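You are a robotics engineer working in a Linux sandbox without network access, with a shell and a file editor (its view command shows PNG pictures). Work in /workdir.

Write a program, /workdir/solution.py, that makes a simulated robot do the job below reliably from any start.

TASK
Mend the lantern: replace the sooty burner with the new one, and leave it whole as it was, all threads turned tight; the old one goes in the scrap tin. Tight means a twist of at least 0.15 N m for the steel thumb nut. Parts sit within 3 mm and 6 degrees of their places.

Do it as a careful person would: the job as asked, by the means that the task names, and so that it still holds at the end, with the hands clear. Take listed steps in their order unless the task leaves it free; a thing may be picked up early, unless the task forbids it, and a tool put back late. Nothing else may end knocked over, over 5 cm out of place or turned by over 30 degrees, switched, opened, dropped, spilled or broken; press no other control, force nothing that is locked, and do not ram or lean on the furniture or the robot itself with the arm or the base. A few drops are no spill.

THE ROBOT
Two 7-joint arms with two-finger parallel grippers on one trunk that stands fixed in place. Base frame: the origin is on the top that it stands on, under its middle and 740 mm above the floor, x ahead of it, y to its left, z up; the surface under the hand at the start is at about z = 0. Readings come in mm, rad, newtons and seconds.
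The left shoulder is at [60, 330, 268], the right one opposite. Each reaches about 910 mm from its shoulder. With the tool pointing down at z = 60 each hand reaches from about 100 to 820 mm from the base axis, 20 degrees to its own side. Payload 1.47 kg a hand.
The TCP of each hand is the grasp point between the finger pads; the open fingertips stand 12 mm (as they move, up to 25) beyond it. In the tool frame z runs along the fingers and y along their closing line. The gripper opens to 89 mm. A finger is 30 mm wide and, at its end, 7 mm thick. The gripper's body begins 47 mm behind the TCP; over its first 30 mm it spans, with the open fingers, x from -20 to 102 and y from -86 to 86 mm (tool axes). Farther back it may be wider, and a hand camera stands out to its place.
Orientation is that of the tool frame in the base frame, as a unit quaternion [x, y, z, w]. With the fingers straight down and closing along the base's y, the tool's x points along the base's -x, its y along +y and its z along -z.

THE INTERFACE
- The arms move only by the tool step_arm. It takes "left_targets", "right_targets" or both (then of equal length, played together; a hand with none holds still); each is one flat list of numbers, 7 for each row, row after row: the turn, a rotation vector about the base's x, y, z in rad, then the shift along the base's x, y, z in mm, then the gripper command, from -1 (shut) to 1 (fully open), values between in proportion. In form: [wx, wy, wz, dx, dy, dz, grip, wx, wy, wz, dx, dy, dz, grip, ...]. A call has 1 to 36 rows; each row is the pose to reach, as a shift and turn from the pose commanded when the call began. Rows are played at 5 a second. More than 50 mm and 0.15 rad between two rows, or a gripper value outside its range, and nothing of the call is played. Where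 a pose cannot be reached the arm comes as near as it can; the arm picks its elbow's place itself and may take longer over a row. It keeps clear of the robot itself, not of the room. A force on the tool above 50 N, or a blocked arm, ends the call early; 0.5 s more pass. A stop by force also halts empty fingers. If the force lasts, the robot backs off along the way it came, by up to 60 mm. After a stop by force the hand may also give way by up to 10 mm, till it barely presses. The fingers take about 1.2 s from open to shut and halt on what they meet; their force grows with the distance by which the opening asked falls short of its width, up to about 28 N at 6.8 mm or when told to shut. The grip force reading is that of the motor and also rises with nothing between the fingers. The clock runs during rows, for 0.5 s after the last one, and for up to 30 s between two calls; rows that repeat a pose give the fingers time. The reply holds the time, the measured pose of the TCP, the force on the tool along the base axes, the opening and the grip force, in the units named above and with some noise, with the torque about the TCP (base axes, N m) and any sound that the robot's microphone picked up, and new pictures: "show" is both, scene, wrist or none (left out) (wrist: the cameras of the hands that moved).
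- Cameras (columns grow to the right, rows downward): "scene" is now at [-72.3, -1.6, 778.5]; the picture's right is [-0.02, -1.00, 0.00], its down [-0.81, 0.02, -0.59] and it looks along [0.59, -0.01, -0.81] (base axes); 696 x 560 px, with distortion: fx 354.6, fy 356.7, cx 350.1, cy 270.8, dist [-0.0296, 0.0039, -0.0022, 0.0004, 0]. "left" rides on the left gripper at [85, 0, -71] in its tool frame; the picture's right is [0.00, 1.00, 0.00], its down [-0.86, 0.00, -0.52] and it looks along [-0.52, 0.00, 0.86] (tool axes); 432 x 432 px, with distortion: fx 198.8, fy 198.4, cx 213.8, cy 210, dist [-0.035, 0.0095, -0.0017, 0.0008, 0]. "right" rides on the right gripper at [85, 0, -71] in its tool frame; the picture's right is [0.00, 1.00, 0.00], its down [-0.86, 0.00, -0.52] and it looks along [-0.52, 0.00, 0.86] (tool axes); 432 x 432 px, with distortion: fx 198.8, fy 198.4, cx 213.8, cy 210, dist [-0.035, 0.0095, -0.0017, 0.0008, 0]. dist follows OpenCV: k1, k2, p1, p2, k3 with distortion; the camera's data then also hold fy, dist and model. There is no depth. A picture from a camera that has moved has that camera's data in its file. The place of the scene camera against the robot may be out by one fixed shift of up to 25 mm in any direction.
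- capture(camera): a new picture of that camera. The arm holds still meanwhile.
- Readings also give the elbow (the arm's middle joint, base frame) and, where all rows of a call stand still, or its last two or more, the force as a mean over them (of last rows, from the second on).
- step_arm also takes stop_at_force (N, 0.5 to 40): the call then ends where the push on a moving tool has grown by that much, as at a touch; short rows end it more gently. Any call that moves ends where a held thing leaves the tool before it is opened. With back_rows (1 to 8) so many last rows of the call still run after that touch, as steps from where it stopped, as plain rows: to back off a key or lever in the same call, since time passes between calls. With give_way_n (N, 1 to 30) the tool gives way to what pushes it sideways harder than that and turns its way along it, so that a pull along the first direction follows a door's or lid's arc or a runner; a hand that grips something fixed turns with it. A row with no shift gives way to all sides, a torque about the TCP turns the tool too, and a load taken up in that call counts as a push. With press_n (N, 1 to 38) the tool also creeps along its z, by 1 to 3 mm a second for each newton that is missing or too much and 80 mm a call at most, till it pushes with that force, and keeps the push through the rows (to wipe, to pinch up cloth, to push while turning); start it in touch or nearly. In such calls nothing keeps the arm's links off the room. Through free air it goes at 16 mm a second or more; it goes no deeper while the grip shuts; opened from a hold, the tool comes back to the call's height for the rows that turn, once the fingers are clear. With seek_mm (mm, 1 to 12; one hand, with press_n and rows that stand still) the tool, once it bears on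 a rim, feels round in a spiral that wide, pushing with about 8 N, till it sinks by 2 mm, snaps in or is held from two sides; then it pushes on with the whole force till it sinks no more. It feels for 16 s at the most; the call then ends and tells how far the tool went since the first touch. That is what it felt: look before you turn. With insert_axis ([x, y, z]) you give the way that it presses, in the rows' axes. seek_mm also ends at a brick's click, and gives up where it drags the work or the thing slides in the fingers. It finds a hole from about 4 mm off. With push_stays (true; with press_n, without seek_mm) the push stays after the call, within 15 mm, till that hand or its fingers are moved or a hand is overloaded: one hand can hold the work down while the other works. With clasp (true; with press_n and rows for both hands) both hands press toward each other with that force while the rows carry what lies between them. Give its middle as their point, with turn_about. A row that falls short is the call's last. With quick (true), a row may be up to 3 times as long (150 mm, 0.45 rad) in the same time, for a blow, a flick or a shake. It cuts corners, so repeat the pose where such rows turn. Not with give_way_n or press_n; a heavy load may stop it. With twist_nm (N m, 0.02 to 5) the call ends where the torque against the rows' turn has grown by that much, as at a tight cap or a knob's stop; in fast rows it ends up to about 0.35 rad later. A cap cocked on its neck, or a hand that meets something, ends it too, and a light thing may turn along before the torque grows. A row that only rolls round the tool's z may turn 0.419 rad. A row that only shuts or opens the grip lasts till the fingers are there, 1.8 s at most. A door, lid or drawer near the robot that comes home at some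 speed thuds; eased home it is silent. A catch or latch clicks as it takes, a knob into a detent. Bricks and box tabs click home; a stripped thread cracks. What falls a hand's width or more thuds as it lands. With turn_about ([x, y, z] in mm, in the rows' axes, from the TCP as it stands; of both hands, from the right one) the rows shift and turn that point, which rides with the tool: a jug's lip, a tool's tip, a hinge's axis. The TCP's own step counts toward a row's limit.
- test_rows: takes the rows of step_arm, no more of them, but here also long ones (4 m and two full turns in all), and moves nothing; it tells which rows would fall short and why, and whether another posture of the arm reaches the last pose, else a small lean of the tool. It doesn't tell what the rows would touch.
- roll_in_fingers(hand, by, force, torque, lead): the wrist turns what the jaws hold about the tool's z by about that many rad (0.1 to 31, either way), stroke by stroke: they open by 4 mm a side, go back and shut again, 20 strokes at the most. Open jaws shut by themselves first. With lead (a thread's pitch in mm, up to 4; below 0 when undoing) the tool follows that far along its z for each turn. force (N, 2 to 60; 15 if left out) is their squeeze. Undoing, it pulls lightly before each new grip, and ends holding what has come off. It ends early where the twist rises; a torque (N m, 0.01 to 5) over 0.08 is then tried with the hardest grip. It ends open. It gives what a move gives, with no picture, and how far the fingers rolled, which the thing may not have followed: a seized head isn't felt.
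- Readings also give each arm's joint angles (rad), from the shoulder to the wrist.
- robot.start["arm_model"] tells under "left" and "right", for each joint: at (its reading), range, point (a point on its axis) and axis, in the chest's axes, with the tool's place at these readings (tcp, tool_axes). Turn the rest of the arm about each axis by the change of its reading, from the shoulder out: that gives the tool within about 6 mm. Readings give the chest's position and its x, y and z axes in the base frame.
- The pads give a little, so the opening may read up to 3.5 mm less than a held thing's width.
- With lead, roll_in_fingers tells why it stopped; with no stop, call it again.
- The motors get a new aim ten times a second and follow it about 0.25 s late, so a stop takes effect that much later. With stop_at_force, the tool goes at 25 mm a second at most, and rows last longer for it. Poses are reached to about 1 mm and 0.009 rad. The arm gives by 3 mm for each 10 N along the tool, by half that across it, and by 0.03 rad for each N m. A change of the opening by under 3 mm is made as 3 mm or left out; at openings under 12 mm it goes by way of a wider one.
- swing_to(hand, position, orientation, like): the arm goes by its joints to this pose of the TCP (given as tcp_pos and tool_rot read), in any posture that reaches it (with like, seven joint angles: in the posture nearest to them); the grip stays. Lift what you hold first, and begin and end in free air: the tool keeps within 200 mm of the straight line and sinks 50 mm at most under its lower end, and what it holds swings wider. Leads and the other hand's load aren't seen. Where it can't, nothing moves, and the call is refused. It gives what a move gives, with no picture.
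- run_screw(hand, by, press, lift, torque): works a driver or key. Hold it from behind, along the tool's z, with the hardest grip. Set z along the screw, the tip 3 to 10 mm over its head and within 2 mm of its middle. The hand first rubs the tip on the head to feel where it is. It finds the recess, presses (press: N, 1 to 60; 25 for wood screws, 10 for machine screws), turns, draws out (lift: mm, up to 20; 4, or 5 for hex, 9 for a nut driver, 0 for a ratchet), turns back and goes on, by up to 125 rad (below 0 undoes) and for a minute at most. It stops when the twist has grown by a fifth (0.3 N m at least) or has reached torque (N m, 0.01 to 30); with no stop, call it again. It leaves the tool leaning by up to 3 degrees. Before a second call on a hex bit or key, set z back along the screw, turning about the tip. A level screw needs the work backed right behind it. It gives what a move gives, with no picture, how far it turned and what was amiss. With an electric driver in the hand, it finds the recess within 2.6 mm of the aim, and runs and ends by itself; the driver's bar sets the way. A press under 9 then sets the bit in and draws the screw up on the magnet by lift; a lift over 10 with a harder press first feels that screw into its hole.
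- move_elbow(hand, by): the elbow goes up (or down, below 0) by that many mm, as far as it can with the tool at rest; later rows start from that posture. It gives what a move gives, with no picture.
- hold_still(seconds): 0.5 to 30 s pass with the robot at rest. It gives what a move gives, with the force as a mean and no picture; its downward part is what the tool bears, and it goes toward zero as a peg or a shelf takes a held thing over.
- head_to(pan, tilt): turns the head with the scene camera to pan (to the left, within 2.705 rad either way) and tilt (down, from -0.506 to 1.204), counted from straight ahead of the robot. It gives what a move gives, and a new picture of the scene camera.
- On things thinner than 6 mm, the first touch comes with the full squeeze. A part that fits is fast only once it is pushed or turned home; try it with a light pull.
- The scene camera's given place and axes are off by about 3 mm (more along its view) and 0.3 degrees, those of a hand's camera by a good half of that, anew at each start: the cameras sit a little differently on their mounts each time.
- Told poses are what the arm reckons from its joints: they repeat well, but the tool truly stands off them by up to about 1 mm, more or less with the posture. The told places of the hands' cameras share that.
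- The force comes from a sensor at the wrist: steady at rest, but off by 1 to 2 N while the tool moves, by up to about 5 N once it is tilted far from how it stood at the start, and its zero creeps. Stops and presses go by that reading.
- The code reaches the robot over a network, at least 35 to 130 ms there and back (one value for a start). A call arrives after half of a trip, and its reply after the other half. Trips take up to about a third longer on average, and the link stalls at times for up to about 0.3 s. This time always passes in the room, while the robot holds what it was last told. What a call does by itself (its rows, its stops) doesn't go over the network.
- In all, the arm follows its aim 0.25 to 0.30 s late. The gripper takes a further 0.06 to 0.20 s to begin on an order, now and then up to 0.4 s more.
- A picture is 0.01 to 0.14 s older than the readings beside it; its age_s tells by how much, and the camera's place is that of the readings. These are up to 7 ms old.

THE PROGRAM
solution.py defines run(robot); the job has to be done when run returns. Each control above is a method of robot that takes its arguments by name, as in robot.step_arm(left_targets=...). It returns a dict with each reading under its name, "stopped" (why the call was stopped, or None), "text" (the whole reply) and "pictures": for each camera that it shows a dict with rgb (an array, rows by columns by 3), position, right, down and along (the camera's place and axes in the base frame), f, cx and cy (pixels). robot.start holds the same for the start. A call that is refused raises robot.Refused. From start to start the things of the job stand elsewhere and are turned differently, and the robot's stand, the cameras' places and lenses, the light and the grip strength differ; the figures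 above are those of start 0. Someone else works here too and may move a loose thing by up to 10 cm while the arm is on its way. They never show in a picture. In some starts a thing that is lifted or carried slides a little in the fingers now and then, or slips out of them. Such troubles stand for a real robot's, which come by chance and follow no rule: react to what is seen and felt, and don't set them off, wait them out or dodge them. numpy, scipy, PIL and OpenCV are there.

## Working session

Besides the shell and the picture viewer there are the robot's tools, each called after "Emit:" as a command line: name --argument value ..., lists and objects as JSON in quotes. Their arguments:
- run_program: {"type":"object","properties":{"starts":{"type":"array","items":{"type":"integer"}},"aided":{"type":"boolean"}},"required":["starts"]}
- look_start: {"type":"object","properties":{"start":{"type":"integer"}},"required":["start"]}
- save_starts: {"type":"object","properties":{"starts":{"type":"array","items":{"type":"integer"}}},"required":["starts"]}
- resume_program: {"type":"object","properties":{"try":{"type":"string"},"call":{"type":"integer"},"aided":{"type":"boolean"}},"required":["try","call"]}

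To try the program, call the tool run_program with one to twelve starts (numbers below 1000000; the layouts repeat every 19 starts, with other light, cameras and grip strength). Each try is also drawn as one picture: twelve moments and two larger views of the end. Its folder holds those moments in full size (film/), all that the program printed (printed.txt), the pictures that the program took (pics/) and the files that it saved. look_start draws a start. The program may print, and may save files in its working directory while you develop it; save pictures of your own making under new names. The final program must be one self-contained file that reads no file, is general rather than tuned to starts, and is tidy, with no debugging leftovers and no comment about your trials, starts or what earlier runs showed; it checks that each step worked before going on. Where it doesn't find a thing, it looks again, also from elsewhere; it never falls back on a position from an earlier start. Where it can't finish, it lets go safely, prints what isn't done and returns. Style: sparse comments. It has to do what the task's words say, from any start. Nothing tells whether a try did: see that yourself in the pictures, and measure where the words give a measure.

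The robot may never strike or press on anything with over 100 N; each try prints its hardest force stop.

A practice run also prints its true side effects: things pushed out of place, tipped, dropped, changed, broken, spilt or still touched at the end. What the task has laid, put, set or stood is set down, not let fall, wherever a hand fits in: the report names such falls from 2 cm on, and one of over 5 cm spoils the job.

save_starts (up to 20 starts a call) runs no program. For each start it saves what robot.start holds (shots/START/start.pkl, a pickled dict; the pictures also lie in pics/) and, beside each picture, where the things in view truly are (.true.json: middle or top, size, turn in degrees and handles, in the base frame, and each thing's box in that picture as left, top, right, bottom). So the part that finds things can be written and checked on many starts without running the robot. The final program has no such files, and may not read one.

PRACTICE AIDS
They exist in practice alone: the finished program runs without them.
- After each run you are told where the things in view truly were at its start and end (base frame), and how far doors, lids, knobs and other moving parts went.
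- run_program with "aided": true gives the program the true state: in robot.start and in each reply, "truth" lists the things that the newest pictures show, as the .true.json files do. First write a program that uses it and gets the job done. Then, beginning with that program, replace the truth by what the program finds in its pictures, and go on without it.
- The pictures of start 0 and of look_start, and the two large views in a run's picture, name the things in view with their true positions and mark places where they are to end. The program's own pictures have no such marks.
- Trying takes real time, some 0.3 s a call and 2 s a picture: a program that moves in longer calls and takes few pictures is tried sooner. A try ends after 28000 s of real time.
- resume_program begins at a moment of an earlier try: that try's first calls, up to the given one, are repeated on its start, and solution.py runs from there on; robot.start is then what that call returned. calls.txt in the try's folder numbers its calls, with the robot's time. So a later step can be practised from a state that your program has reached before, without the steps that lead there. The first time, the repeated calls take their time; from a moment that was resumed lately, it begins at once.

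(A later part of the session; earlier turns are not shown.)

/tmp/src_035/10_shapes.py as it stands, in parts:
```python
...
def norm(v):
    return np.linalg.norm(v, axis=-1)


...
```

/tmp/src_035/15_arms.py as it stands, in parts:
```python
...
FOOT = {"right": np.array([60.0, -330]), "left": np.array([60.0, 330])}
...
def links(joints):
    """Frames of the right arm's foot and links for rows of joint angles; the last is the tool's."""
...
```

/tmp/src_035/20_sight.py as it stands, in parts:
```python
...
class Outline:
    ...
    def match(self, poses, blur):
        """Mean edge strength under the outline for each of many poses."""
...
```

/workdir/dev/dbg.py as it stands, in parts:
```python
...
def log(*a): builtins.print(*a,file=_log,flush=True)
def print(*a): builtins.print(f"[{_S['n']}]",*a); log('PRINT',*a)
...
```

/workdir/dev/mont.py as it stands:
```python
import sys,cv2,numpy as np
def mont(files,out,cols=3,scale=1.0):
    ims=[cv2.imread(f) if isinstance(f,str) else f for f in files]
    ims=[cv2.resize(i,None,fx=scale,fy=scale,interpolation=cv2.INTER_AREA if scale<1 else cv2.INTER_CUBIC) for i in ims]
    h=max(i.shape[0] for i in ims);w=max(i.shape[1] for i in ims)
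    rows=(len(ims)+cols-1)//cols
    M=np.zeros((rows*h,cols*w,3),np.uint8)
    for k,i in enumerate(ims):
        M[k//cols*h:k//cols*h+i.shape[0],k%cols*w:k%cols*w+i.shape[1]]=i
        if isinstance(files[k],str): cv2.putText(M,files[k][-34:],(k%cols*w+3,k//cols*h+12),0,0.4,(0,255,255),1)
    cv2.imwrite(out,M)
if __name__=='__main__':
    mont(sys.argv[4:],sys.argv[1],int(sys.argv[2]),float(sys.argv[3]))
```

```bash
cd /workdir && cat src/30_room.py src/40_things.py
```

```text
# ---------------------------------------------------------------- the table seen from above

CELL = 5.0
GRID = np.stack(np.meshgrid(np.arange(-600, 1150, CELL), np.arange(-1100, 1100, CELL), indexing="ij"), -1)


def on_grid(layer, points):
    cells = np.clip((np.asarray(points)[..., :2] - GRID[0, 0]) / CELL, 0, np.array(GRID.shape[:2]) - 1)
    return sample(layer, cells[..., ::-1])


class Plan:
    """Views laid onto a level plane, with their tones counted from those of the wood near a point."""

    def __init__(self, views, height=0.0, near=(150, 0)):
        points = np.dstack([GRID, np.full(GRID.shape[:2], height)])
        tones, seen = [], []
        for view in views:
            local = apply(inverse(view.camera), points)
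            pixels = view.pixels(local)
            tones.append(sample(np.log(cv2.GaussianBlur(view.rgb, (0, 0), 0.8) + 8) @ TONES, pixels))
            seen.append((sample(view.clear, pixels) > 0.99) & (local[..., 2] > 0.5 * norm(local))
                        & (norm(local) < 2.2 * view.camera[2, 3]))
        self.tones, self.seen = np.array(tones), np.array(seen)
        for mount in {view.mount for view in views}:
            own = [view.mount is mount for view in views]
            wood = self.tones[own][self.seen[own] & (norm(GRID - near) < 300)]
            self.tones[own] -= np.median(wood, 0) if len(wood) else 0
            self.seen[own] &= len(wood) > 800

    def share(self, colour):
        """For each cell, the share of the views seeing it in which it has that colour."""
        light, warm, green = np.moveaxis(self.tones, -1, 0)
        has = {"wood": (warm > -0.16) & (light > -1.1),
               "blue": (warm < -0.7) & (light < 0.25),
               "brass": green > 0.2,
               "grey": (warm < -0.22) & (warm > -0.8) & (light > -1.0),
               "glass": (warm < -0.11) & (warm > -0.9) & (light > -0.5),
               "soot": (light < -0.7) & (warm < 0) & (warm > -0.7)}[colour]
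        return self.mean(has)

    def mean(self, layers):
        return ((layers * self.seen).sum(0) / np.maximum(self.seen.sum(0), 1)).astype(np.float32)

    def patches(self, colour, radius, weights):
        """The likeliest middles of a patch of that colour and size with wood around it."""
        offsets = np.arange(-radius - 35, radius + 36, CELL)
        distance = np.hypot(*np.meshgrid(offsets, offsets))
        known = self.seen.any(0).astype(np.float32)

        def around(layer, kernel):
            kernel = (kernel / kernel.sum()).astype(np.float32)
            return cv2.filter2D(layer, -1, kernel) / np.maximum(cv2.filter2D(known, -1, kernel), 0.6)

        inside = self.share(colour)
        score = around(inside, distance < radius) * weights
        score *= around(self.share("wood") * (1 - inside), abs(distance - radius - 22) < 12) ** 2
        peaks = (score == maximum_filter(score, int(2 * radius / CELL))) & (score > 0.04)
        return list(GRID[peaks][np.argsort(-score[peaks])[:4]])


class Room:
    """The table's edges, which of them may be walls, and what stands on it besides the job's things."""

    CLUTTER_HEIGHT = 280

    def __init__(self, views, robot_balls):
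        plan = Plan(views)
        self.edges = self.find_edges(plan)
        # An edge that a shoulder's sweep, the head or an arm overhangs cannot be a wall.
        overhangs = np.vstack([*[(*foot, 0, 125) for foot in FOOT.values()], (-160, 0, 0, 45),
                               robot_balls - (0, 0, 0, 35)])
        self.walls = self.edges[(self.inside(overhangs, self.edges) > overhangs[:, 3:]).all(0)]
        self.margin = self.inside(GRID, self.edges).min(-1).astype(np.float32)
        warm = plan.mean(plan.tones[..., 1])
        clutter = (warm < -0.22) & (plan.share("wood") < 0.3) & (self.margin > 25)
        labels = cv2.connectedComponents(cv2.medianBlur(clutter.astype(np.uint8), 5))[1]
        cores = cv2.blur((clutter & (warm < -0.33)).astype(np.float32), (11, 11)) > 0.85
        bulky = np.isin(labels, labels[cores]) & (labels > 0)
        self.free = CELL * cv2.distanceTransform((~bulky).astype(np.uint8), cv2.DIST_L2, 5).clip(0, 200)

    def from_walls(self, some_balls):
        """The room between balls and the walls. What juts from a wall is only seen, as clutter, where it is low."""
        jutting = 30 * (some_balls[..., 2] > self.CLUTTER_HEIGHT + 60)
        return self.inside(some_balls, self.walls).min(-1, initial=1e3) - some_balls[..., 3] - jutting

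    @staticmethod
    def inside(points, edges):
        return edges[:, 2] - points[..., :2] @ edges[:, :2].T

    @staticmethod
    def find_edges(plan):
        """Four rows of outward normal and distance: the nearest long lines at which the wood ends."""
        known = cv2.erode(plan.seen.any(0).astype(np.uint8), np.ones((7, 7))) > 0
        light, warm = (cv2.GaussianBlur(plan.mean(plan.tones[..., k]), (0, 0), 1.2) for k in (0, 1))
        known &= cv2.dilate(warm, np.ones((5, 5))) > -0.12
        points = GRID[known]
        light_slope, warm_slope = (np.stack(np.gradient(layer), -1)[known] for layer in (light, warm))

        def votes(angle, among=slice(None)):
            normal = np.array([np.cos(angle), np.sin(angle)])
            drop = np.clip((0.25 * abs(light_slope @ normal) - warm_slope @ normal - 0.012) / 0.02, 0, 1)
            bins = np.clip((points @ normal / CELL + 0.5).astype(int), 0, 299)[among]
            share = np.bincount(bins, drop[among], 300) / (maximum_filter(np.bincount(bins, minlength=300), 5) + 20)
            share[:int((max(foot @ normal for foot in [*FOOT.values(), np.zeros(2)]) + 30) / CELL)] = 0
            return gaussian_filter1d(share, 0.8)

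        angle = max(np.arange(0, 90, 1.0) * DEG, key=lambda a: sum(votes(a + k * np.pi / 2).max() for k in range(4)))
        angles = angle + np.arange(4) * np.pi / 2
        edges = np.c_[np.cos(angles), np.sin(angles), [CELL * votes(a).argmax() for a in angles]]
        for k in (0, 1, 2, 3) * 2:
            share = votes(angles[k], (Room.inside(points, edges[[k - 1, k - 3]]) > 0).all(1))
            peaks = np.flatnonzero((share == maximum_filter(share, 9)) & (share > max(0.7 * share.max(), 0.42)))
            edges[k, 2] = CELL * peaks[0] if len(peaks) else 1100
        return edges


# ---------------------------------------------------------------- the things of the job

LEANS = np.array([-40, -30, -20, 0, 20, 30, 40, 50, 60]) * DEG


@dataclass
class Hold:
    grips: list                 # tool poses in the thing's frame
    width: float                # between the pads
    opening: float              # of the fingers on their way to it
    doubt: float = 4.0          # by how much the width may differ


def low_tool(point, yaw, lean, opening):
    """The tool pose whose fingers pass a point as far as the table lets them, and how far that is."""
    overlap = min((point[2] - 1.5 - 15 * abs(np.sin(lean))) / np.cos(lean), 12)
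    return backed(downward(*point, yaw, lean), fingertip(opening) - overlap), overlap


@dataclass(eq=False)
class Thing:
    name: str
    shape: list
    bulk: np.ndarray            # balls that enclose it
    colour: str
    radius: float
    hold: Hold = None
    waist: tuple = ()           # the height at which it is taken when it lies awkwardly, and its width there
    rests: tuple = ()           # the tilts and spins, in degrees, at which it can lie on the table
    seat: np.ndarray = None     # its pose on the lantern's base
    depth: float = 0.0          # how far it sinks into its seat
    play: float = 0.0           # how far off it may be and still go in
    yaws: tuple = (0, 90)       # angles in degrees from the line of the posts at which the hand fits there
    round: bool = False
    seated: bool = False
    fast: bool = False          # it is known to be home in its seat, and tight if it is a nut
    lost: bool = False          # it has to be looked for near its place
    toppled: bool = False       # it is not known to be upright
    place: np.ndarray = None
    missed: list = field(default_factory=list)      # points at which it seemed to be, but was not to be had

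    def balls_at(self, T):
        return np.c_[apply(T, self.bulk[:, :3]), self.bulk[:, 3]]

    def wrapped(self, margin):
        """A screen that covers the thing with a margin."""
        points = self.bulk[:, None, :3] + (self.bulk[:, None, 3:] + margin) * SPHERE[::3]
        return [Solid(None, points.reshape(-1, 3), hides=False)], self.place

    def grounded(self, T):
        """The pose raised or lowered until the thing touches the table."""
        return raised(T, -min(apply(T, solid.points)[:, 2].min() for solid in self.shape))

    def drop(self):
        self.seated, self.fast, self.lost, self.toppled = False, False, True, True

    def miss(self, touched=True):
        """It was not where it seemed to be. If it was touched, or missed before, it may have toppled."""
        if self.rests and not self.fast and (touched or self.missed):
            self.drop()
        self.missed.append(self.balls_at(self.place)[0, :3])
        self.lost = not self.seated

    def misses_at(self, T):
        return sum(norm(self.balls_at(T)[0, :3] - point) < 30 for point in self.missed)

    def waist_hold(self, place):
        """Level pinches across the waist as the thing lies there. A nut is stubby enough for any side."""
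        (height, width), axis = self.waist, place[:3, 2]
        stubby, grips = self.shape is NUT, []
        for turn, lean in product(np.arange(0, 360, 30 if stubby or axis[2] > 0.94 else 180) * DEG, LEANS):
            tool, overlap = low_tool(apply(place, height * UP), np.arctan2(axis[1], axis[0]) + turn, lean, width)
            grip = inverse(place) @ tool
            if overlap > -2.5 and (self.round or abs(grip[1, 1]) < 0.75):
                grips.append(grip)
        return Hold(grips, width, width + 12, 12 if stubby else 5)


def from_above(height, step):
    return [downward(0, 0, height, angle * DEG) for angle in range(0, 360, step)]


def lantern_base():
    bulk = balls(*[((*(38 * c), 16), (*(38 * c), 16), 29) for c in circle(12)],
                 *[((x, 0, 45), (x, 0, 160), 12) for x in (POST, -POST)])
    by_the_cap = [backed(downward(0, 0, 180, yaw * DEG, lean * DEG), 14)
                  for yaw in range(15, 360, 30) for lean in (0, 13, -13, 24, -24)]
    return Thing("lantern", BASE, bulk, "blue", 66, Hold(by_the_cap, 51.5, 61))


def thumb_nut(name, x):
    return Thing(name, NUT, balls(((0, 0, 8), (0, 0, 8), 14)), "grey", 12, Hold(from_above(30, 45), 22.5, 32),
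                 waist=(9.3, 22.5), rests=((0, 0), (90, 0), (180, 0)),
                 seat=standing(x, 0, 156), depth=5.2, play=0.8, round=True)


def hood():
    bulk = balls(((0, 0, 18), (0, 0, 26), 33), ((0, 0, 56), (0, 0, 56), 13), ((-54, 0, 10), (54, 0, 10), 12))
    return Thing("hood", HOOD + HOLES, bulk, "blue", 32, Hold(from_above(72, 180), 4.2, 20, 2.5),
                 waist=(36.5, 51.5), rests=((0, 0), *product([100], (-22, 0, 22)), *product([124], (-30, -10, 10, 30))),
                 seat=standing(0, 0, 144), depth=16.7, play=1.1)


def globe():
    bulk = balls(((0, 0, 45), (0, 0, 28), 39), ((0, 0, 82), (0, 0, 82), 31))
    return Thing("globe", GLOBE, bulk, "glass", 38, Hold(from_above(106, 30), 50.2, 64),
                 waist=(101, 50), rests=((0, 0), (103.5, 0)),
                 seat=standing(0, 0, 50), depth=6.7, play=1.8, yaws=(0, 40), round=True)


def burner(name, shape, colour):
    bulk = balls(((0, 0, 16), (0, 0, 16), 31), ((0, -36, 12), (0, -36, 12), 9))
    return Thing(name, shape, bulk, colour, 29, Hold(from_above(49, 18), 27.7, 38),
                 waist=(15, 57), rests=((0, 0), (139, 33), (139, -33), (149, 0)),
                 seat=standing(0, 0, 36), depth=9.7, play=0.9, yaws=(26, 44.5))


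def scrap_tin():
    return Thing("scrap tin", TIN, balls(*[((-38, y, 10), (38, y, 10), 31) for y in (-28, 28)]), "grey", 52)


class Table:
    """Where each thing is thought to be."""

    def __init__(self):
        self.lantern, self.hood, self.globe, self.tin = lantern_base(), hood(), globe(), scrap_tin()
        self.nuts = [thumb_nut("first thumb nut", POST), thumb_nut("second thumb nut", -POST)]
        self.old, self.new = burner("sooty burner", SOOTY, "soot"), burner("new burner", BURNER, "brass")
        self.parts = [*self.nuts, self.hood, self.globe, self.old, self.new]
        for part in self.parts:
            part.seated = part.fast = part is not self.new
        self.room = None
        self.home = None        # where the lantern stood when it was first touched

    @property
    def things(self):
        return [thing for thing in (self.lantern, self.tin, *self.parts) if thing.place is not None]

    @property
    def seated(self):
        return [part for part in self.parts if part.seated]

    @property
    def assembly(self):
        return [self.lantern, *self.seated]

    def set_lantern(self, place):
        before, self.lantern.place = self.lantern.place, place
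        for part in self.seated:
            part.place = place @ (part.seat if before is None else inverse(before) @ part.place)
```

```bash
cd /workdir && cat > dev/y7.py <<'E'
import re,glob,numpy as np
rows=[];ref=[]
for f in sorted(glob.glob('/workdir/runs/03[0-9]_*/log.txt')):
    for l in open(f):
        m=re.match(r'(\d+) ([\d.]+) swing (.) like=(\[.*?\]).* w [\d.]+ (\[.*?\])(.*)',l)
        if m:
            like,got=np.array(eval(m[4])),np.array(eval(m[5])); rows.append((like[1],abs(like-got).max(),f.split('/')[-2],m[1],like.tolist(),(got-like).round(2).tolist(),m[6][:30]))
        elif 'REFUSED' in l: ref.append((f.split('/')[-2],l[:330].strip()))
rows.sort()
for r in rows[:40]: print(*r[2:])
print(len(ref))
import collections
c=collections.Counter(re.sub(r'[-\d.]+','#',l.split('REFUSED')[1])[:150] for _,l in ref)
for k,v in c.most_common(): print(v,k)
print(collections.Counter(f for f,_ in ref))
E
python dev/y7.py
```

```text
034_start239 691 [-2.43, -1.65, 0.0, 2.29, 0.0, 1.8, 2.28] [2.06, 0.66, 0.08, -0.3, 0.04, 0.74, -1.72]  stopped (left hand): the arm 
036_start243 266 [-0.72, -1.57, 0.45, 2.59, 0.52, 2.06, -0.98] [0.08, 0.03, -0.01, 0.01, -0.02, -0.04, 0.06]  
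033_start231 974 [0.94, -1.52, -0.45, 2.59, -0.5, 2.01, 1.21] [-0.09, 0.04, 0.01, 0.01, 0.02, -0.04, -0.08]  
033_start231 556 [0.84, -1.5, -0.45, 2.6, -0.5, 1.99, 0.59] [-0.07, 0.03, 0.01, 0.0, 0.02, -0.03, -0.06]  
034_start239 693 [-1.67, -1.49, 0.13, 1.97, 0.13, 2.16, 2.63] [1.36, 0.57, -0.1, -0.06, -0.14, 0.21, -1.55]  stopped (left hand): the arm 
034_start239 695 [-1.67, -1.49, 0.13, 1.97, 0.13, 2.16, 2.63] [1.36, 0.56, -0.1, -0.06, -0.14, 0.21, -1.56]  stopped (left hand): the arm 
034_start239 698 [-1.67, -1.49, 0.13, 1.97, 0.13, 2.16, 2.64] [1.37, 0.57, -0.1, -0.06, -0.15, 0.21, -1.6]  stopped (left hand): the arm 
033_start231 555 [1.02, -1.46, -0.45, 2.6, -0.48, 1.95, 0.59] [-0.08, 0.03, 0.02, 0.01, 0.02, -0.04, -0.06]  
034_start195 637 [-0.82, -1.45, 0.0, 2.7, 0.0, 1.89, -2.92] [0.1, -0.0, -0.03, 0.0, -0.04, -0.0, 0.09]  
033_start235 828 [2.07, -1.44, 0.0, 2.7, 0.0, 1.88, 0.14] [0.03, -0.01, -0.01, 0.0, -0.01, 0.0, 0.02]  
034_start195 548 [2.87, -1.44, -0.45, 2.58, -0.43, 1.75, 0.54] [-0.11, 0.05, 0.02, 0.01, 0.05, -0.05, -0.1]  
035_start391 20 [0.92, -1.44, 0.45, 2.18, 0.36, 1.82, -0.55] [0.97, 0.43, -0.09, 0.02, -0.53, -0.1, 0.79]  
033_start231 559 [0.94, -1.43, -0.44, 2.61, -0.46, 1.91, 0.53] [-0.07, 0.03, 0.02, 0.0, 0.02, -0.03, -0.06]  
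033_start235 444 [2.36, -1.43, 0.0, 2.7, 0.0, 1.87, 0.14] [-0.07, -0.01, 0.02, 0.0, 0.02, 0.0, -0.06]  
033_start235 902 [2.37, -1.43, 0.0, 2.7, 0.0, 1.87, 0.14] [-0.08, -0.01, 0.02, 0.0, 0.02, 0.0, -0.07]  
033_start235 1110 [2.19, -1.42, 0.45, 3.05, 0.45, 1.5, 2.23] [-0.04, -0.02, 0.04, -0.0, 0.03, 0.02, -0.04]  
033_start231 977 [0.95, -1.41, -0.44, 2.6, -0.46, 1.9, 1.13] [-0.09, 0.04, 0.02, 0.01, 0.03, -0.04, -0.06]  
033_start231 958 [-2.67, -1.38, 0.0, 2.69, 0.0, 1.83, -0.05] [0.08, 0.0, -0.03, 0.0, -0.03, -0.0, 0.06]  
033_start231 518 [-2.67, -1.38, 0.0, 2.69, 0.0, 1.83, -0.05] [0.08, -0.01, -0.03, 0.01, -0.03, -0.0, 0.06]  
033_start231 717 [-2.67, -1.38, 0.0, 2.69, 0.0, 1.83, -0.05] [0.08, 0.0, -0.03, 0.0, -0.03, -0.0, 0.06]  
033_start235 937 [2.62, -1.37, 0.0, 3.09, 0.0, 1.42, -0.52] [-0.03, 0.0, 0.03, -0.0, 0.03, 0.0, -0.03]  
034_start239 679 [2.94, -1.37, 0.0, 2.69, 0.0, 1.82, 2.94] [-0.36, -0.02, 0.13, 0.0, 0.13, 0.02, -0.3]  
033_start236 14 [1.17, -1.36, -0.45, 2.6, -0.46, 1.85, 2.5] [-0.01, -0.0, 0.0, -0.0, 0.0, 0.0, -0.0]  
036_start236 14 [1.17, -1.36, -0.45, 2.6, -0.46, 1.85, 2.5] [-0.01, -0.0, 0.0, 0.0, 0.0, 0.0, -0.01]  
034_start236 14 [1.17, -1.36, -0.45, 2.6, -0.46, 1.85, 2.5] [-0.01, -0.0, 0.0, 0.0, 0.0, 0.0, -0.0]  
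035_start388 14 [1.17, -1.36, -0.45, 2.6, -0.46, 1.85, 2.5] [-0.01, -0.01, 0.01, 0.0, 0.0, 0.0, -0.0]  
033_start235 581 [2.75, -1.36, 0.0, 3.08, 0.0, 1.41, 0.66] [-0.05, 0.0, 0.04, 0.0, 0.04, 0.0, -0.05]  
036_start243 282 [-0.51, -1.36, 0.45, 2.6, 0.46, 1.85, -2.37] [0.09, 0.04, -0.03, 0.01, -0.04, -0.04, 0.07]  
033_start231 739 [-1.48, -1.36, 0.45, 2.6, 0.46, 1.85, -2.29] [0.12, 0.05, -0.04, 0.01, -0.05, -0.05, 0.1]  
033_start235 686 [0.88, -1.35, 0.0, 2.69, 0.0, 1.8, 0.36] [-0.03, -0.01, 0.01, 0.0, 0.01, 0.0, -0.03]  
035_start383 15 [1.74, -1.35, 0.0, 2.69, 0.0, 1.8, 0.17] [-0.05, -0.0, 0.02, 0.0, 0.02, 0.0, -0.05]  
032_start250 15 [1.78, -1.35, 0.0, 2.69, 0.0, 1.8, 0.21] [-0.05, 0.0, 0.02, 0.0, 0.02, -0.0, -0.04]  
033_start235 1136 [-0.96, -1.35, 0.45, 2.6, 0.46, 1.84, -2.82] [0.12, 0.05, -0.04, 0.01, -0.05, -0.05, 0.1]  
034_start195 553 [2.93, -1.35, 0.0, 2.52, -0.0, 1.96, 2.93] [-0.17, -0.0, 0.04, 0.0, 0.04, 0.01, -0.14]  
033_start235 936 [1.74, -1.32, -0.07, 3.07, -0.07, 1.39, -0.02] [-0.03, 0.0, 0.03, -0.0, 0.03, 0.0, -0.02]  
033_start231 14 [1.82, -1.32, 0.0, 2.69, 0.0, 1.78, 0.24] [-0.06, -0.0, 0.03, 0.0, 0.02, 0.0, -0.04]  
034_start231 14 [1.82, -1.32, 0.0, 2.69, 0.0, 1.78, 0.24] [-0.06, -0.0, 0.03, -0.0, 0.02, 0.0, -0.04]  
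033_start231 721 [-2.81, -1.29, 0.0, 2.68, 0.0, 1.75, -1.77] [0.11, 0.01, -0.05, -0.0, -0.05, -0.0, 0.09]  
033_start231 720 [-2.67, -1.27, 0.0, 2.52, -0.0, 1.9, -1.77] [0.01, -0.0, -0.0, -0.0, 0.0, -0.0, 0.01]  
034_start195 617 [1.47, -1.27, 0.0, 2.68, 0.0, 1.73, -0.1] [-0.03, 0.0, 0.02, -0.0, 0.02, 0.0, -0.03]  
172
170  it found no way there; nothing moved
2  row # steps farther than a row can; nothing moved
Counter({'034_start228': 39, '032_start259': 32, '033_start235': 31, '036_start191': 24, '033_start243': 17, '034_start195': 8, '033_start228': 4, '036_start228': 4, '036_start231': 4, '036_start246': 4, '036_start200': 2, '034_start243': 1, '036_start235': 1, '036_start243': 1})
```

```bash
cd /workdir && cat > dev/y8.py <<'E'
exec(open('/workdir/dev/rec.py').read())
import re
rows=[]
for f in sorted(glob.glob('/workdir/runs/03[0-9]_*/log.txt')):
    for l in open(f):
        m=re.match(r'(\d+) ([\d.]+) swing (.) like=(\[.*?\]).* w [\d.]+ (\[.*?\])(.*)',l)
        if m:
            like,got=np.array(eval(m[4])),np.array(eval(m[5]))
            F=links(like)[0]; w=F[6,:2,3]-FOOT['right']; t=F[7,:2,3]-FOOT['right']; h=np.array([np.cos(like[0]),np.sin(like[0])])
            fl=t-247*F[7,:2,2]
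            rows.append((round(w@h),round(norm(w)),round(norm(fl)),round(norm(t)),abs(like-got).max().round(2),f.split('/')[-2],m[1],like.tolist()))
rows.sort()
for r in rows[:40]: print(*r)
E
python dev/y8.py; grep -l "steps farther" runs/03*/log.txt; grep -h -B3 "steps farther" runs/03*/log.txt | cut -c1-260
```

```text
-199 205 146 64 1.55 034_start239 693 [-1.67, -1.49, 0.13, 1.97, 0.13, 2.16, 2.63]
-199 205 146 64 1.56 034_start239 695 [-1.67, -1.49, 0.13, 1.97, 0.13, 2.16, 2.63]
-199 205 146 64 1.6 034_start239 698 [-1.67, -1.49, 0.13, 1.97, 0.13, 2.16, 2.64]
-154 154 96 64 2.06 034_start239 691 [-2.43, -1.65, 0.0, 2.29, 0.0, 1.8, 2.28]
-115 200 199 203 0.97 035_start391 20 [0.92, -1.44, 0.45, 2.18, 0.36, 1.82, -0.55]
-42 136 153 154 0.08 036_start243 266 [-0.72, -1.57, 0.45, 2.59, 0.52, 2.06, -0.98]
-28 133 155 156 0.09 033_start231 974 [0.94, -1.52, -0.45, 2.59, -0.5, 2.01, 1.21]
-25 156 189 190 0.01 036_start243 285 [-0.66, -1.2, 0.42, 2.18, 0.46, 2.09, -2.3]
-21 130 157 157 0.07 033_start231 556 [0.84, -1.5, -0.45, 2.6, -0.5, 1.99, 0.59]
-12 194 241 239 0.16 033_start243 828 [2.38, -0.91, -0.5, 1.8, -0.46, 2.14, 2.31]
-10 129 160 159 0.08 033_start231 555 [1.02, -1.46, -0.45, 2.6, -0.48, 1.95, 0.59]
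-9 131 162 186 0.11 034_start195 548 [2.87, -1.44, -0.45, 2.58, -0.43, 1.75, 0.54]
-4 188 239 238 0.05 036_start243 281 [-0.52, -0.79, 0.49, 1.62, 0.43, 2.21, -0.05]
1 125 160 160 0.07 033_start231 559 [0.94, -1.43, -0.44, 2.61, -0.46, 1.91, 0.53]
4 126 163 163 0.09 033_start231 977 [0.95, -1.41, -0.44, 2.6, -0.46, 1.9, 1.13]
8 148 189 190 0.09 033_start231 973 [0.97, -1.26, -0.45, 2.41, -0.46, 1.92, 1.21]
11 11 87 90 0.17 034_start195 553 [2.93, -1.35, 0.0, 2.52, -0.0, 1.96, 2.93]
14 166 213 214 0.11 034_start195 632 [2.92, -1.08, -0.45, 2.16, -0.43, 1.97, -0.32]
16 16 92 92 0.1 034_start195 637 [-0.82, -1.45, 0.0, 2.7, 0.0, 1.89, -2.92]
17 130 172 172 0.01 033_start236 14 [1.17, -1.36, -0.45, 2.6, -0.46, 1.85, 2.5]
17 130 172 172 0.01 034_start236 14 [1.17, -1.36, -0.45, 2.6, -0.46, 1.85, 2.5]
17 130 172 172 0.01 035_start388 14 [1.17, -1.36, -0.45, 2.6, -0.46, 1.85, 2.5]
17 130 172 172 0.01 036_start236 14 [1.17, -1.36, -0.45, 2.6, -0.46, 1.85, 2.5]
17 130 172 172 0.09 036_start243 282 [-0.51, -1.36, 0.45, 2.6, 0.46, 1.85, -2.37]
17 130 172 172 0.12 033_start231 739 [-1.48, -1.36, 0.45, 2.6, 0.46, 1.85, -2.29]
18 145 190 190 0.09 033_start231 978 [0.97, -1.23, -0.44, 2.41, -0.44, 1.9, 1.13]
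19 19 95 95 0.03 033_start235 828 [2.07, -1.44, 0.0, 2.7, 0.0, 1.88, 0.14]
20 130 174 174 0.12 033_start235 1136 [-0.96, -1.35, 0.45, 2.6, 0.46, 1.84, -2.82]
21 21 97 98 0.07 033_start235 444 [2.36, -1.43, 0.0, 2.7, 0.0, 1.87, 0.14]
21 21 97 98 0.08 033_start235 902 [2.37, -1.43, 0.0, 2.7, 0.0, 1.87, 0.14]
21 56 115 115 0.0 034_start239 690 [-1.66, -0.99, 0.13, 1.96, 0.13, 2.16, 2.64]
21 56 115 115 0.01 034_start239 692 [-1.66, -0.99, 0.13, 1.96, 0.13, 2.16, 2.64]
23 57 117 115 0.0 034_start239 694 [-1.67, -0.99, 0.13, 1.97, 0.13, 2.16, 2.63]
23 57 117 115 0.0 034_start239 696 [-1.67, -0.99, 0.13, 1.97, 0.13, 2.16, 2.63]
23 57 117 115 0.01 034_start239 699 [-1.67, -0.99, 0.13, 1.97, 0.13, 2.16, 2.64]
27 165 215 216 0.11 034_start195 628 [2.86, -1.07, -0.45, 2.2, -0.42, 1.93, -0.32]
33 33 109 110 0.08 033_start231 518 [-2.67, -1.38, 0.0, 2.69, 0.0, 1.83, -0.05]
33 33 109 110 0.08 033_start231 717 [-2.67, -1.38, 0.0, 2.69, 0.0, 1.83, -0.05]
33 33 109 110 0.08 033_start231 958 [-2.67, -1.38, 0.0, 2.69, 0.0, 1.83, -0.05]
36 36 112 110 0.01 033_start231 720 [-2.67, -1.27, 0.0, 2.52, -0.0, 1.9, -1.77]
runs/033_start235/log.txt
runs/033_start243/log.txt
212 467.0 step_ l targets=6 -> [428.6, -133.0, 192.3] y-22.6 F [0.1, 0.2, -0.4] T 0.01 w 21.8  
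213 468.4 step_ l targets=4 wist_nm=0.1 -> [428.3, -133.3, 192.5] y67.3 F [0.0, 0.0, 0.0] T 0.01 w 21.8  
214 471.0 step_ l targets=7 t_force=2 -> [428.7, -133.3, 200.7] y67.2 F [0.2, 0.3, 2.1] T 0.01 w 0.0  stopped in row 7 (left hand): the force on the tool changed by as much as was asked; the c
215 step_arm {'left_targets': 6} REFUSED row 2 steps farther than a row can; nothing moved
PRINT While trying to take off the second thumb nut: row 2 steps farther than a row can; nothing moved
--
126 260.1 step_ r targets=6 -> [646.8, -283.3, 191.8] y19.9 F [-0.5, 2.1, -0.2] T -0.02 w 22.0  
127 261.5 step_ r targets=4 wist_nm=0.1 -> [647.0, -283.7, 193.5] y110.1 F [-0.5, 0.2, -0.4] T 0.0 w 22.0  
128 264.0 step_ r targets=7 t_force=2 -> [646.9, -283.7, 201.6] y110.0 F [-0.4, 0.0, 0.5] T 0.01 w 0.0  stopped in row 7 (right hand): the force on the tool changed by as much as was asked; the 
129 step_arm {'right_targets': 6} REFUSED row 2 steps farther than a row can; nothing moved
PRINT While trying to take off the first thumb nut: row 2 steps farther than a row can; nothing moved
```

```bash
cd /workdir && for r in 032_start259 034_start228 036_start191; do echo == $r; grep -n -B1 REFUSED runs/$r/log.txt | cut -c1-250 | head -14; done
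```

```text
== 032_start259
261-232 441.0 step_ l targets=3 -> [274.7, -48.5, 267.8] y-137.5 F [-0.6, 0.5, -0.7] T -0.01 w 4.0  
262:233 swing_to {'like': [1.2, 0.54, 0.0, 1.65, 0.0, 0.95, -1.2], 'position': [275.0, -225.0, 108.0]} REFUSED it found no way there; nothing moved
263:234 swing_to {'like': [1.2, 0.54, 0.0, 1.65, 0.0, 0.95, -1.2], 'position': [275.0, -225.0, 108.0]} REFUSED it found no way there; nothing moved
264:235 swing_to {'like': [1.2, 0.54, 0.0, 1.65, 0.0, 0.95, -1.2], 'position': [275.0, -225.0, 108.0]} REFUSED it found no way there; nothing moved
265:236 swing_to {'like': [1.2, 0.54, 0.0, 1.65, 0.0, 0.95, -1.2], 'position': [275.0, -225.0, 108.0]} REFUSED it found no way there; nothing moved
266-PRINT While trying to take off the hood: there is no free way for the left arm
267:237 swing_to {'like': [1.2, 0.54, 0.0, 1.65, 0.0, 0.94, -1.2], 'position': [276.04, -225.35, 107.61]} REFUSED it found no way there; nothing moved
268:238 swing_to {'like': [1.2, 0.54, 0.0, 1.65, 0.0, 0.94, -1.2], 'position': [276.04, -225.35, 107.61]} REFUSED it found no way there; nothing moved
269:239 swing_to {'like': [1.2, 0.54, 0.0, 1.65, 0.0, 0.94, -1.2], 'position': [276.04, -225.35, 107.61]} REFUSED it found no way there; nothing moved
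270:240 swing_to {'like': [1.2, 0.54, 0.0, 1.65, 0.0, 0.94, -1.2], 'position': [276.04, -225.35, 107.61]} REFUSED it found no way there; nothing moved
271-PRINT While trying to take off the hood: there is no free way for the left arm
272:241 swing_to {'like': [1.2, 0.54, 0.0, 1.65, 0.0, 0.94, -1.2], 'position': [276.04, -225.35, 107.61]} REFUSED it found no way there; nothing moved
273:242 swing_to {'like': [1.2, 0.54, 0.0, 1.65, 0.0, 0.94, -1.2], 'position': [276.04, -225.35, 107.61]} REFUSED it found no way there; nothing moved
274:243 swing_to {'like': [1.2, 0.54, 0.0, 1.65, 0.0, 0.94, -1.2], 'position': [276.04, -225.35, 107.61]} REFUSED it found no way there; nothing moved
== 034_start228
433-371 684.1 swing l like=[1.68, -0.25, 0.0, 1.92, 0.0, 1.27, -1.46] osition=[11.47, -116.49, 381.49] -> [12.3, -116.7, 381.7] y180.0 F [-0.1, -0.5, 0.6] T 0.0 w 88.8 [1.628, -0.253, 0.042, 1.922, 0.014, 1.274, -1.473] 
434:372 swing_to {'like': [1.68, -0.05, 0.0, 1.92, 0.0, 1.27, -1.46], 'position': [10.0, -130.0, 290.0]} REFUSED it found no way there; nothing moved
435:373 swing_to {'like': [1.68, -0.05, 0.0, 1.92, 0.0, 1.27, -1.46], 'position': [10.0, -130.0, 290.0]} REFUSED it found no way there; nothing moved
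436:374 swing_to {'like': [1.68, -0.05, 0.0, 1.92, 0.0, 1.27, -1.46], 'position': [10.0, -130.0, 290.0]} REFUSED it found no way there; nothing moved
437:375 swing_to {'like': [1.68, -0.05, 0.0, 1.92, 0.0, 1.27, -1.46], 'position': [10.0, -130.0, 290.0]} REFUSED it found no way there; nothing moved
--
445-  FIND sooty burner False (820.8 -15.3 35.8 y-21.6 t140.3)  err(4.5 26.6 55.8 y165) truetilt 140
446:382 swing_to {'like': [1.45, 0.35, 0.45, 1.44, -0.15, 1.38, -1.76], 'position': [-72.67, -224.99, 290.01]} REFUSED it found no way there; nothing moved
--
456-390 733.6 swing l like=[1.52, 0.43, 0.45, 1.34, -0.18, 1.41, 0.97] osition=[-103.79, -234.73, 290.08] -> [-103.7, -234.9, 290.7] y-56.9 F [0.3, -0.6, 0.6] T -0.01 w 88.8 [1.527, 0.428, 0.44, 1.337, -0.18, 1.417, 0.967] 
457:391 swing_to {'like': [1.51, 0.78, 0.45, 1.38, -0.36, 1.06, 0.97], 'position': [-100.0, -292.68, 92.0]} REFUSED it found no way there; nothing moved
458-392 735.4 swing r like=[-0.23, -0.12, 0.45, 1.7, 0.05, 1.56, -0.05] osition=[485.01, -216.12, 390.0] -> [484.1, -216.4, 390.0] y15.1 F [-0.3, 0.5, 0.5] T 0.01 w 88.8 [-0.202, -0.12, 0.426, 1.695, 0.049, 1.56, -0.044] 
459:393 swing_to {'like': [1.51, 0.78, 0.45, 1.38, -0.36, 1.06, 0.97], 'position': [-100.0, -292.68, 92.0]} REFUSED it found no way there; nothing moved
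460:394 swing_to {'like': [1.51, 0.78, 0.45, 1.38, -0.36, 1.06, 0.97], 'position': [-100.0, -292.68, 92.0]} REFUSED it found no way there; nothing moved
== 036_start191
762-651 1176.6 swing l like=[-0.08, 0.04, -0.33, 2.52, -0.86, -0.19, -2.39] osition=[563.33, 447.59, 168.79] -> [563.1, 447.1, 168.4] y-164.9 F [0.5, 0.9, -0.4] T 0.0 w 48.3 [-0.038, 0.04, -0.37, 2.519, -0.873, -0.192, -2.377] 
763:652 swing_to {'like': [-0.76, 0.55, 0.0, 2.18, -1.01, -0.78, 0.4], 'position': [603.1, 580.0, 145.38]} REFUSED it found no way there; nothing moved
764:653 swing_to {'like': [-0.76, 0.55, 0.0, 2.18, -1.01, -0.78, 0.4], 'position': [603.1, 580.0, 145.38]} REFUSED it found no way there; nothing moved
765:654 swing_to {'like': [-0.76, 0.55, 0.0, 2.18, -1.01, -0.78, 0.4], 'position': [603.1, 580.0, 145.38]} REFUSED it found no way there; nothing moved
--
767-656 1180.9 swing r like=[-0.93, -0.93, 0.45, 2.18, 0.37, 1.83, -0.55] osition=[300.0, -330.0, 390.0] -> [300.2, -329.8, 389.7] y-0.2 F [0.5, -0.4, 0.6] T -0.03 w 88.8 [-0.949, -0.946, 0.456, 2.182, 0.38, 1.831, -0.564] 
768:657 swing_to {'like': [-0.76, 0.55, 0.0, 2.18, -1.01, -0.78, 0.4], 'position': [603.1, 580.0, 145.38]} REFUSED it found no way there; nothing moved
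769-PRINT While trying to fit the globe: there is no free way for the left arm
770:658 swing_to {'like': [-0.33, -0.06, 0.0, 2.12, 0.0, 1.08, -2.44], 'position': [484.85, 477.28, 222.29]} REFUSED it found no way there; nothing moved
771:659 swing_to {'like': [-0.33, -0.06, 0.0, 2.12, 0.0, 1.08, -2.44], 'position': [484.85, 477.28, 222.29]} REFUSED it found no way there; nothing moved
772:660 swing_to {'like': [-0.33, -0.06, 0.0, 2.12, 0.0, 1.08, -2.44], 'position': [484.85, 477.28, 222.29]} REFUSED it found no way there; nothing moved
--
774-662 1195.0 swing r like=[0.52, -0.11, 0.0, 1.7, 0.0, 1.55, 0.0] osition=[441.05, -110.0, 390.0] -> [440.9, -110.1, 390.3] y29.8 F [0.5, -0.6, 0.0] T -0.03 w 88.8 [0.489, -0.11, 0.033, 1.696, 0.002, 1.553, 0.0] 
775:663 swing_to {'like': [-0.33, -0.06, 0.0, 2.12, 0.0, 1.08, -2.44], 'position': [484.85, 477.28, 222.29]} REFUSED it found no way there; nothing moved
```

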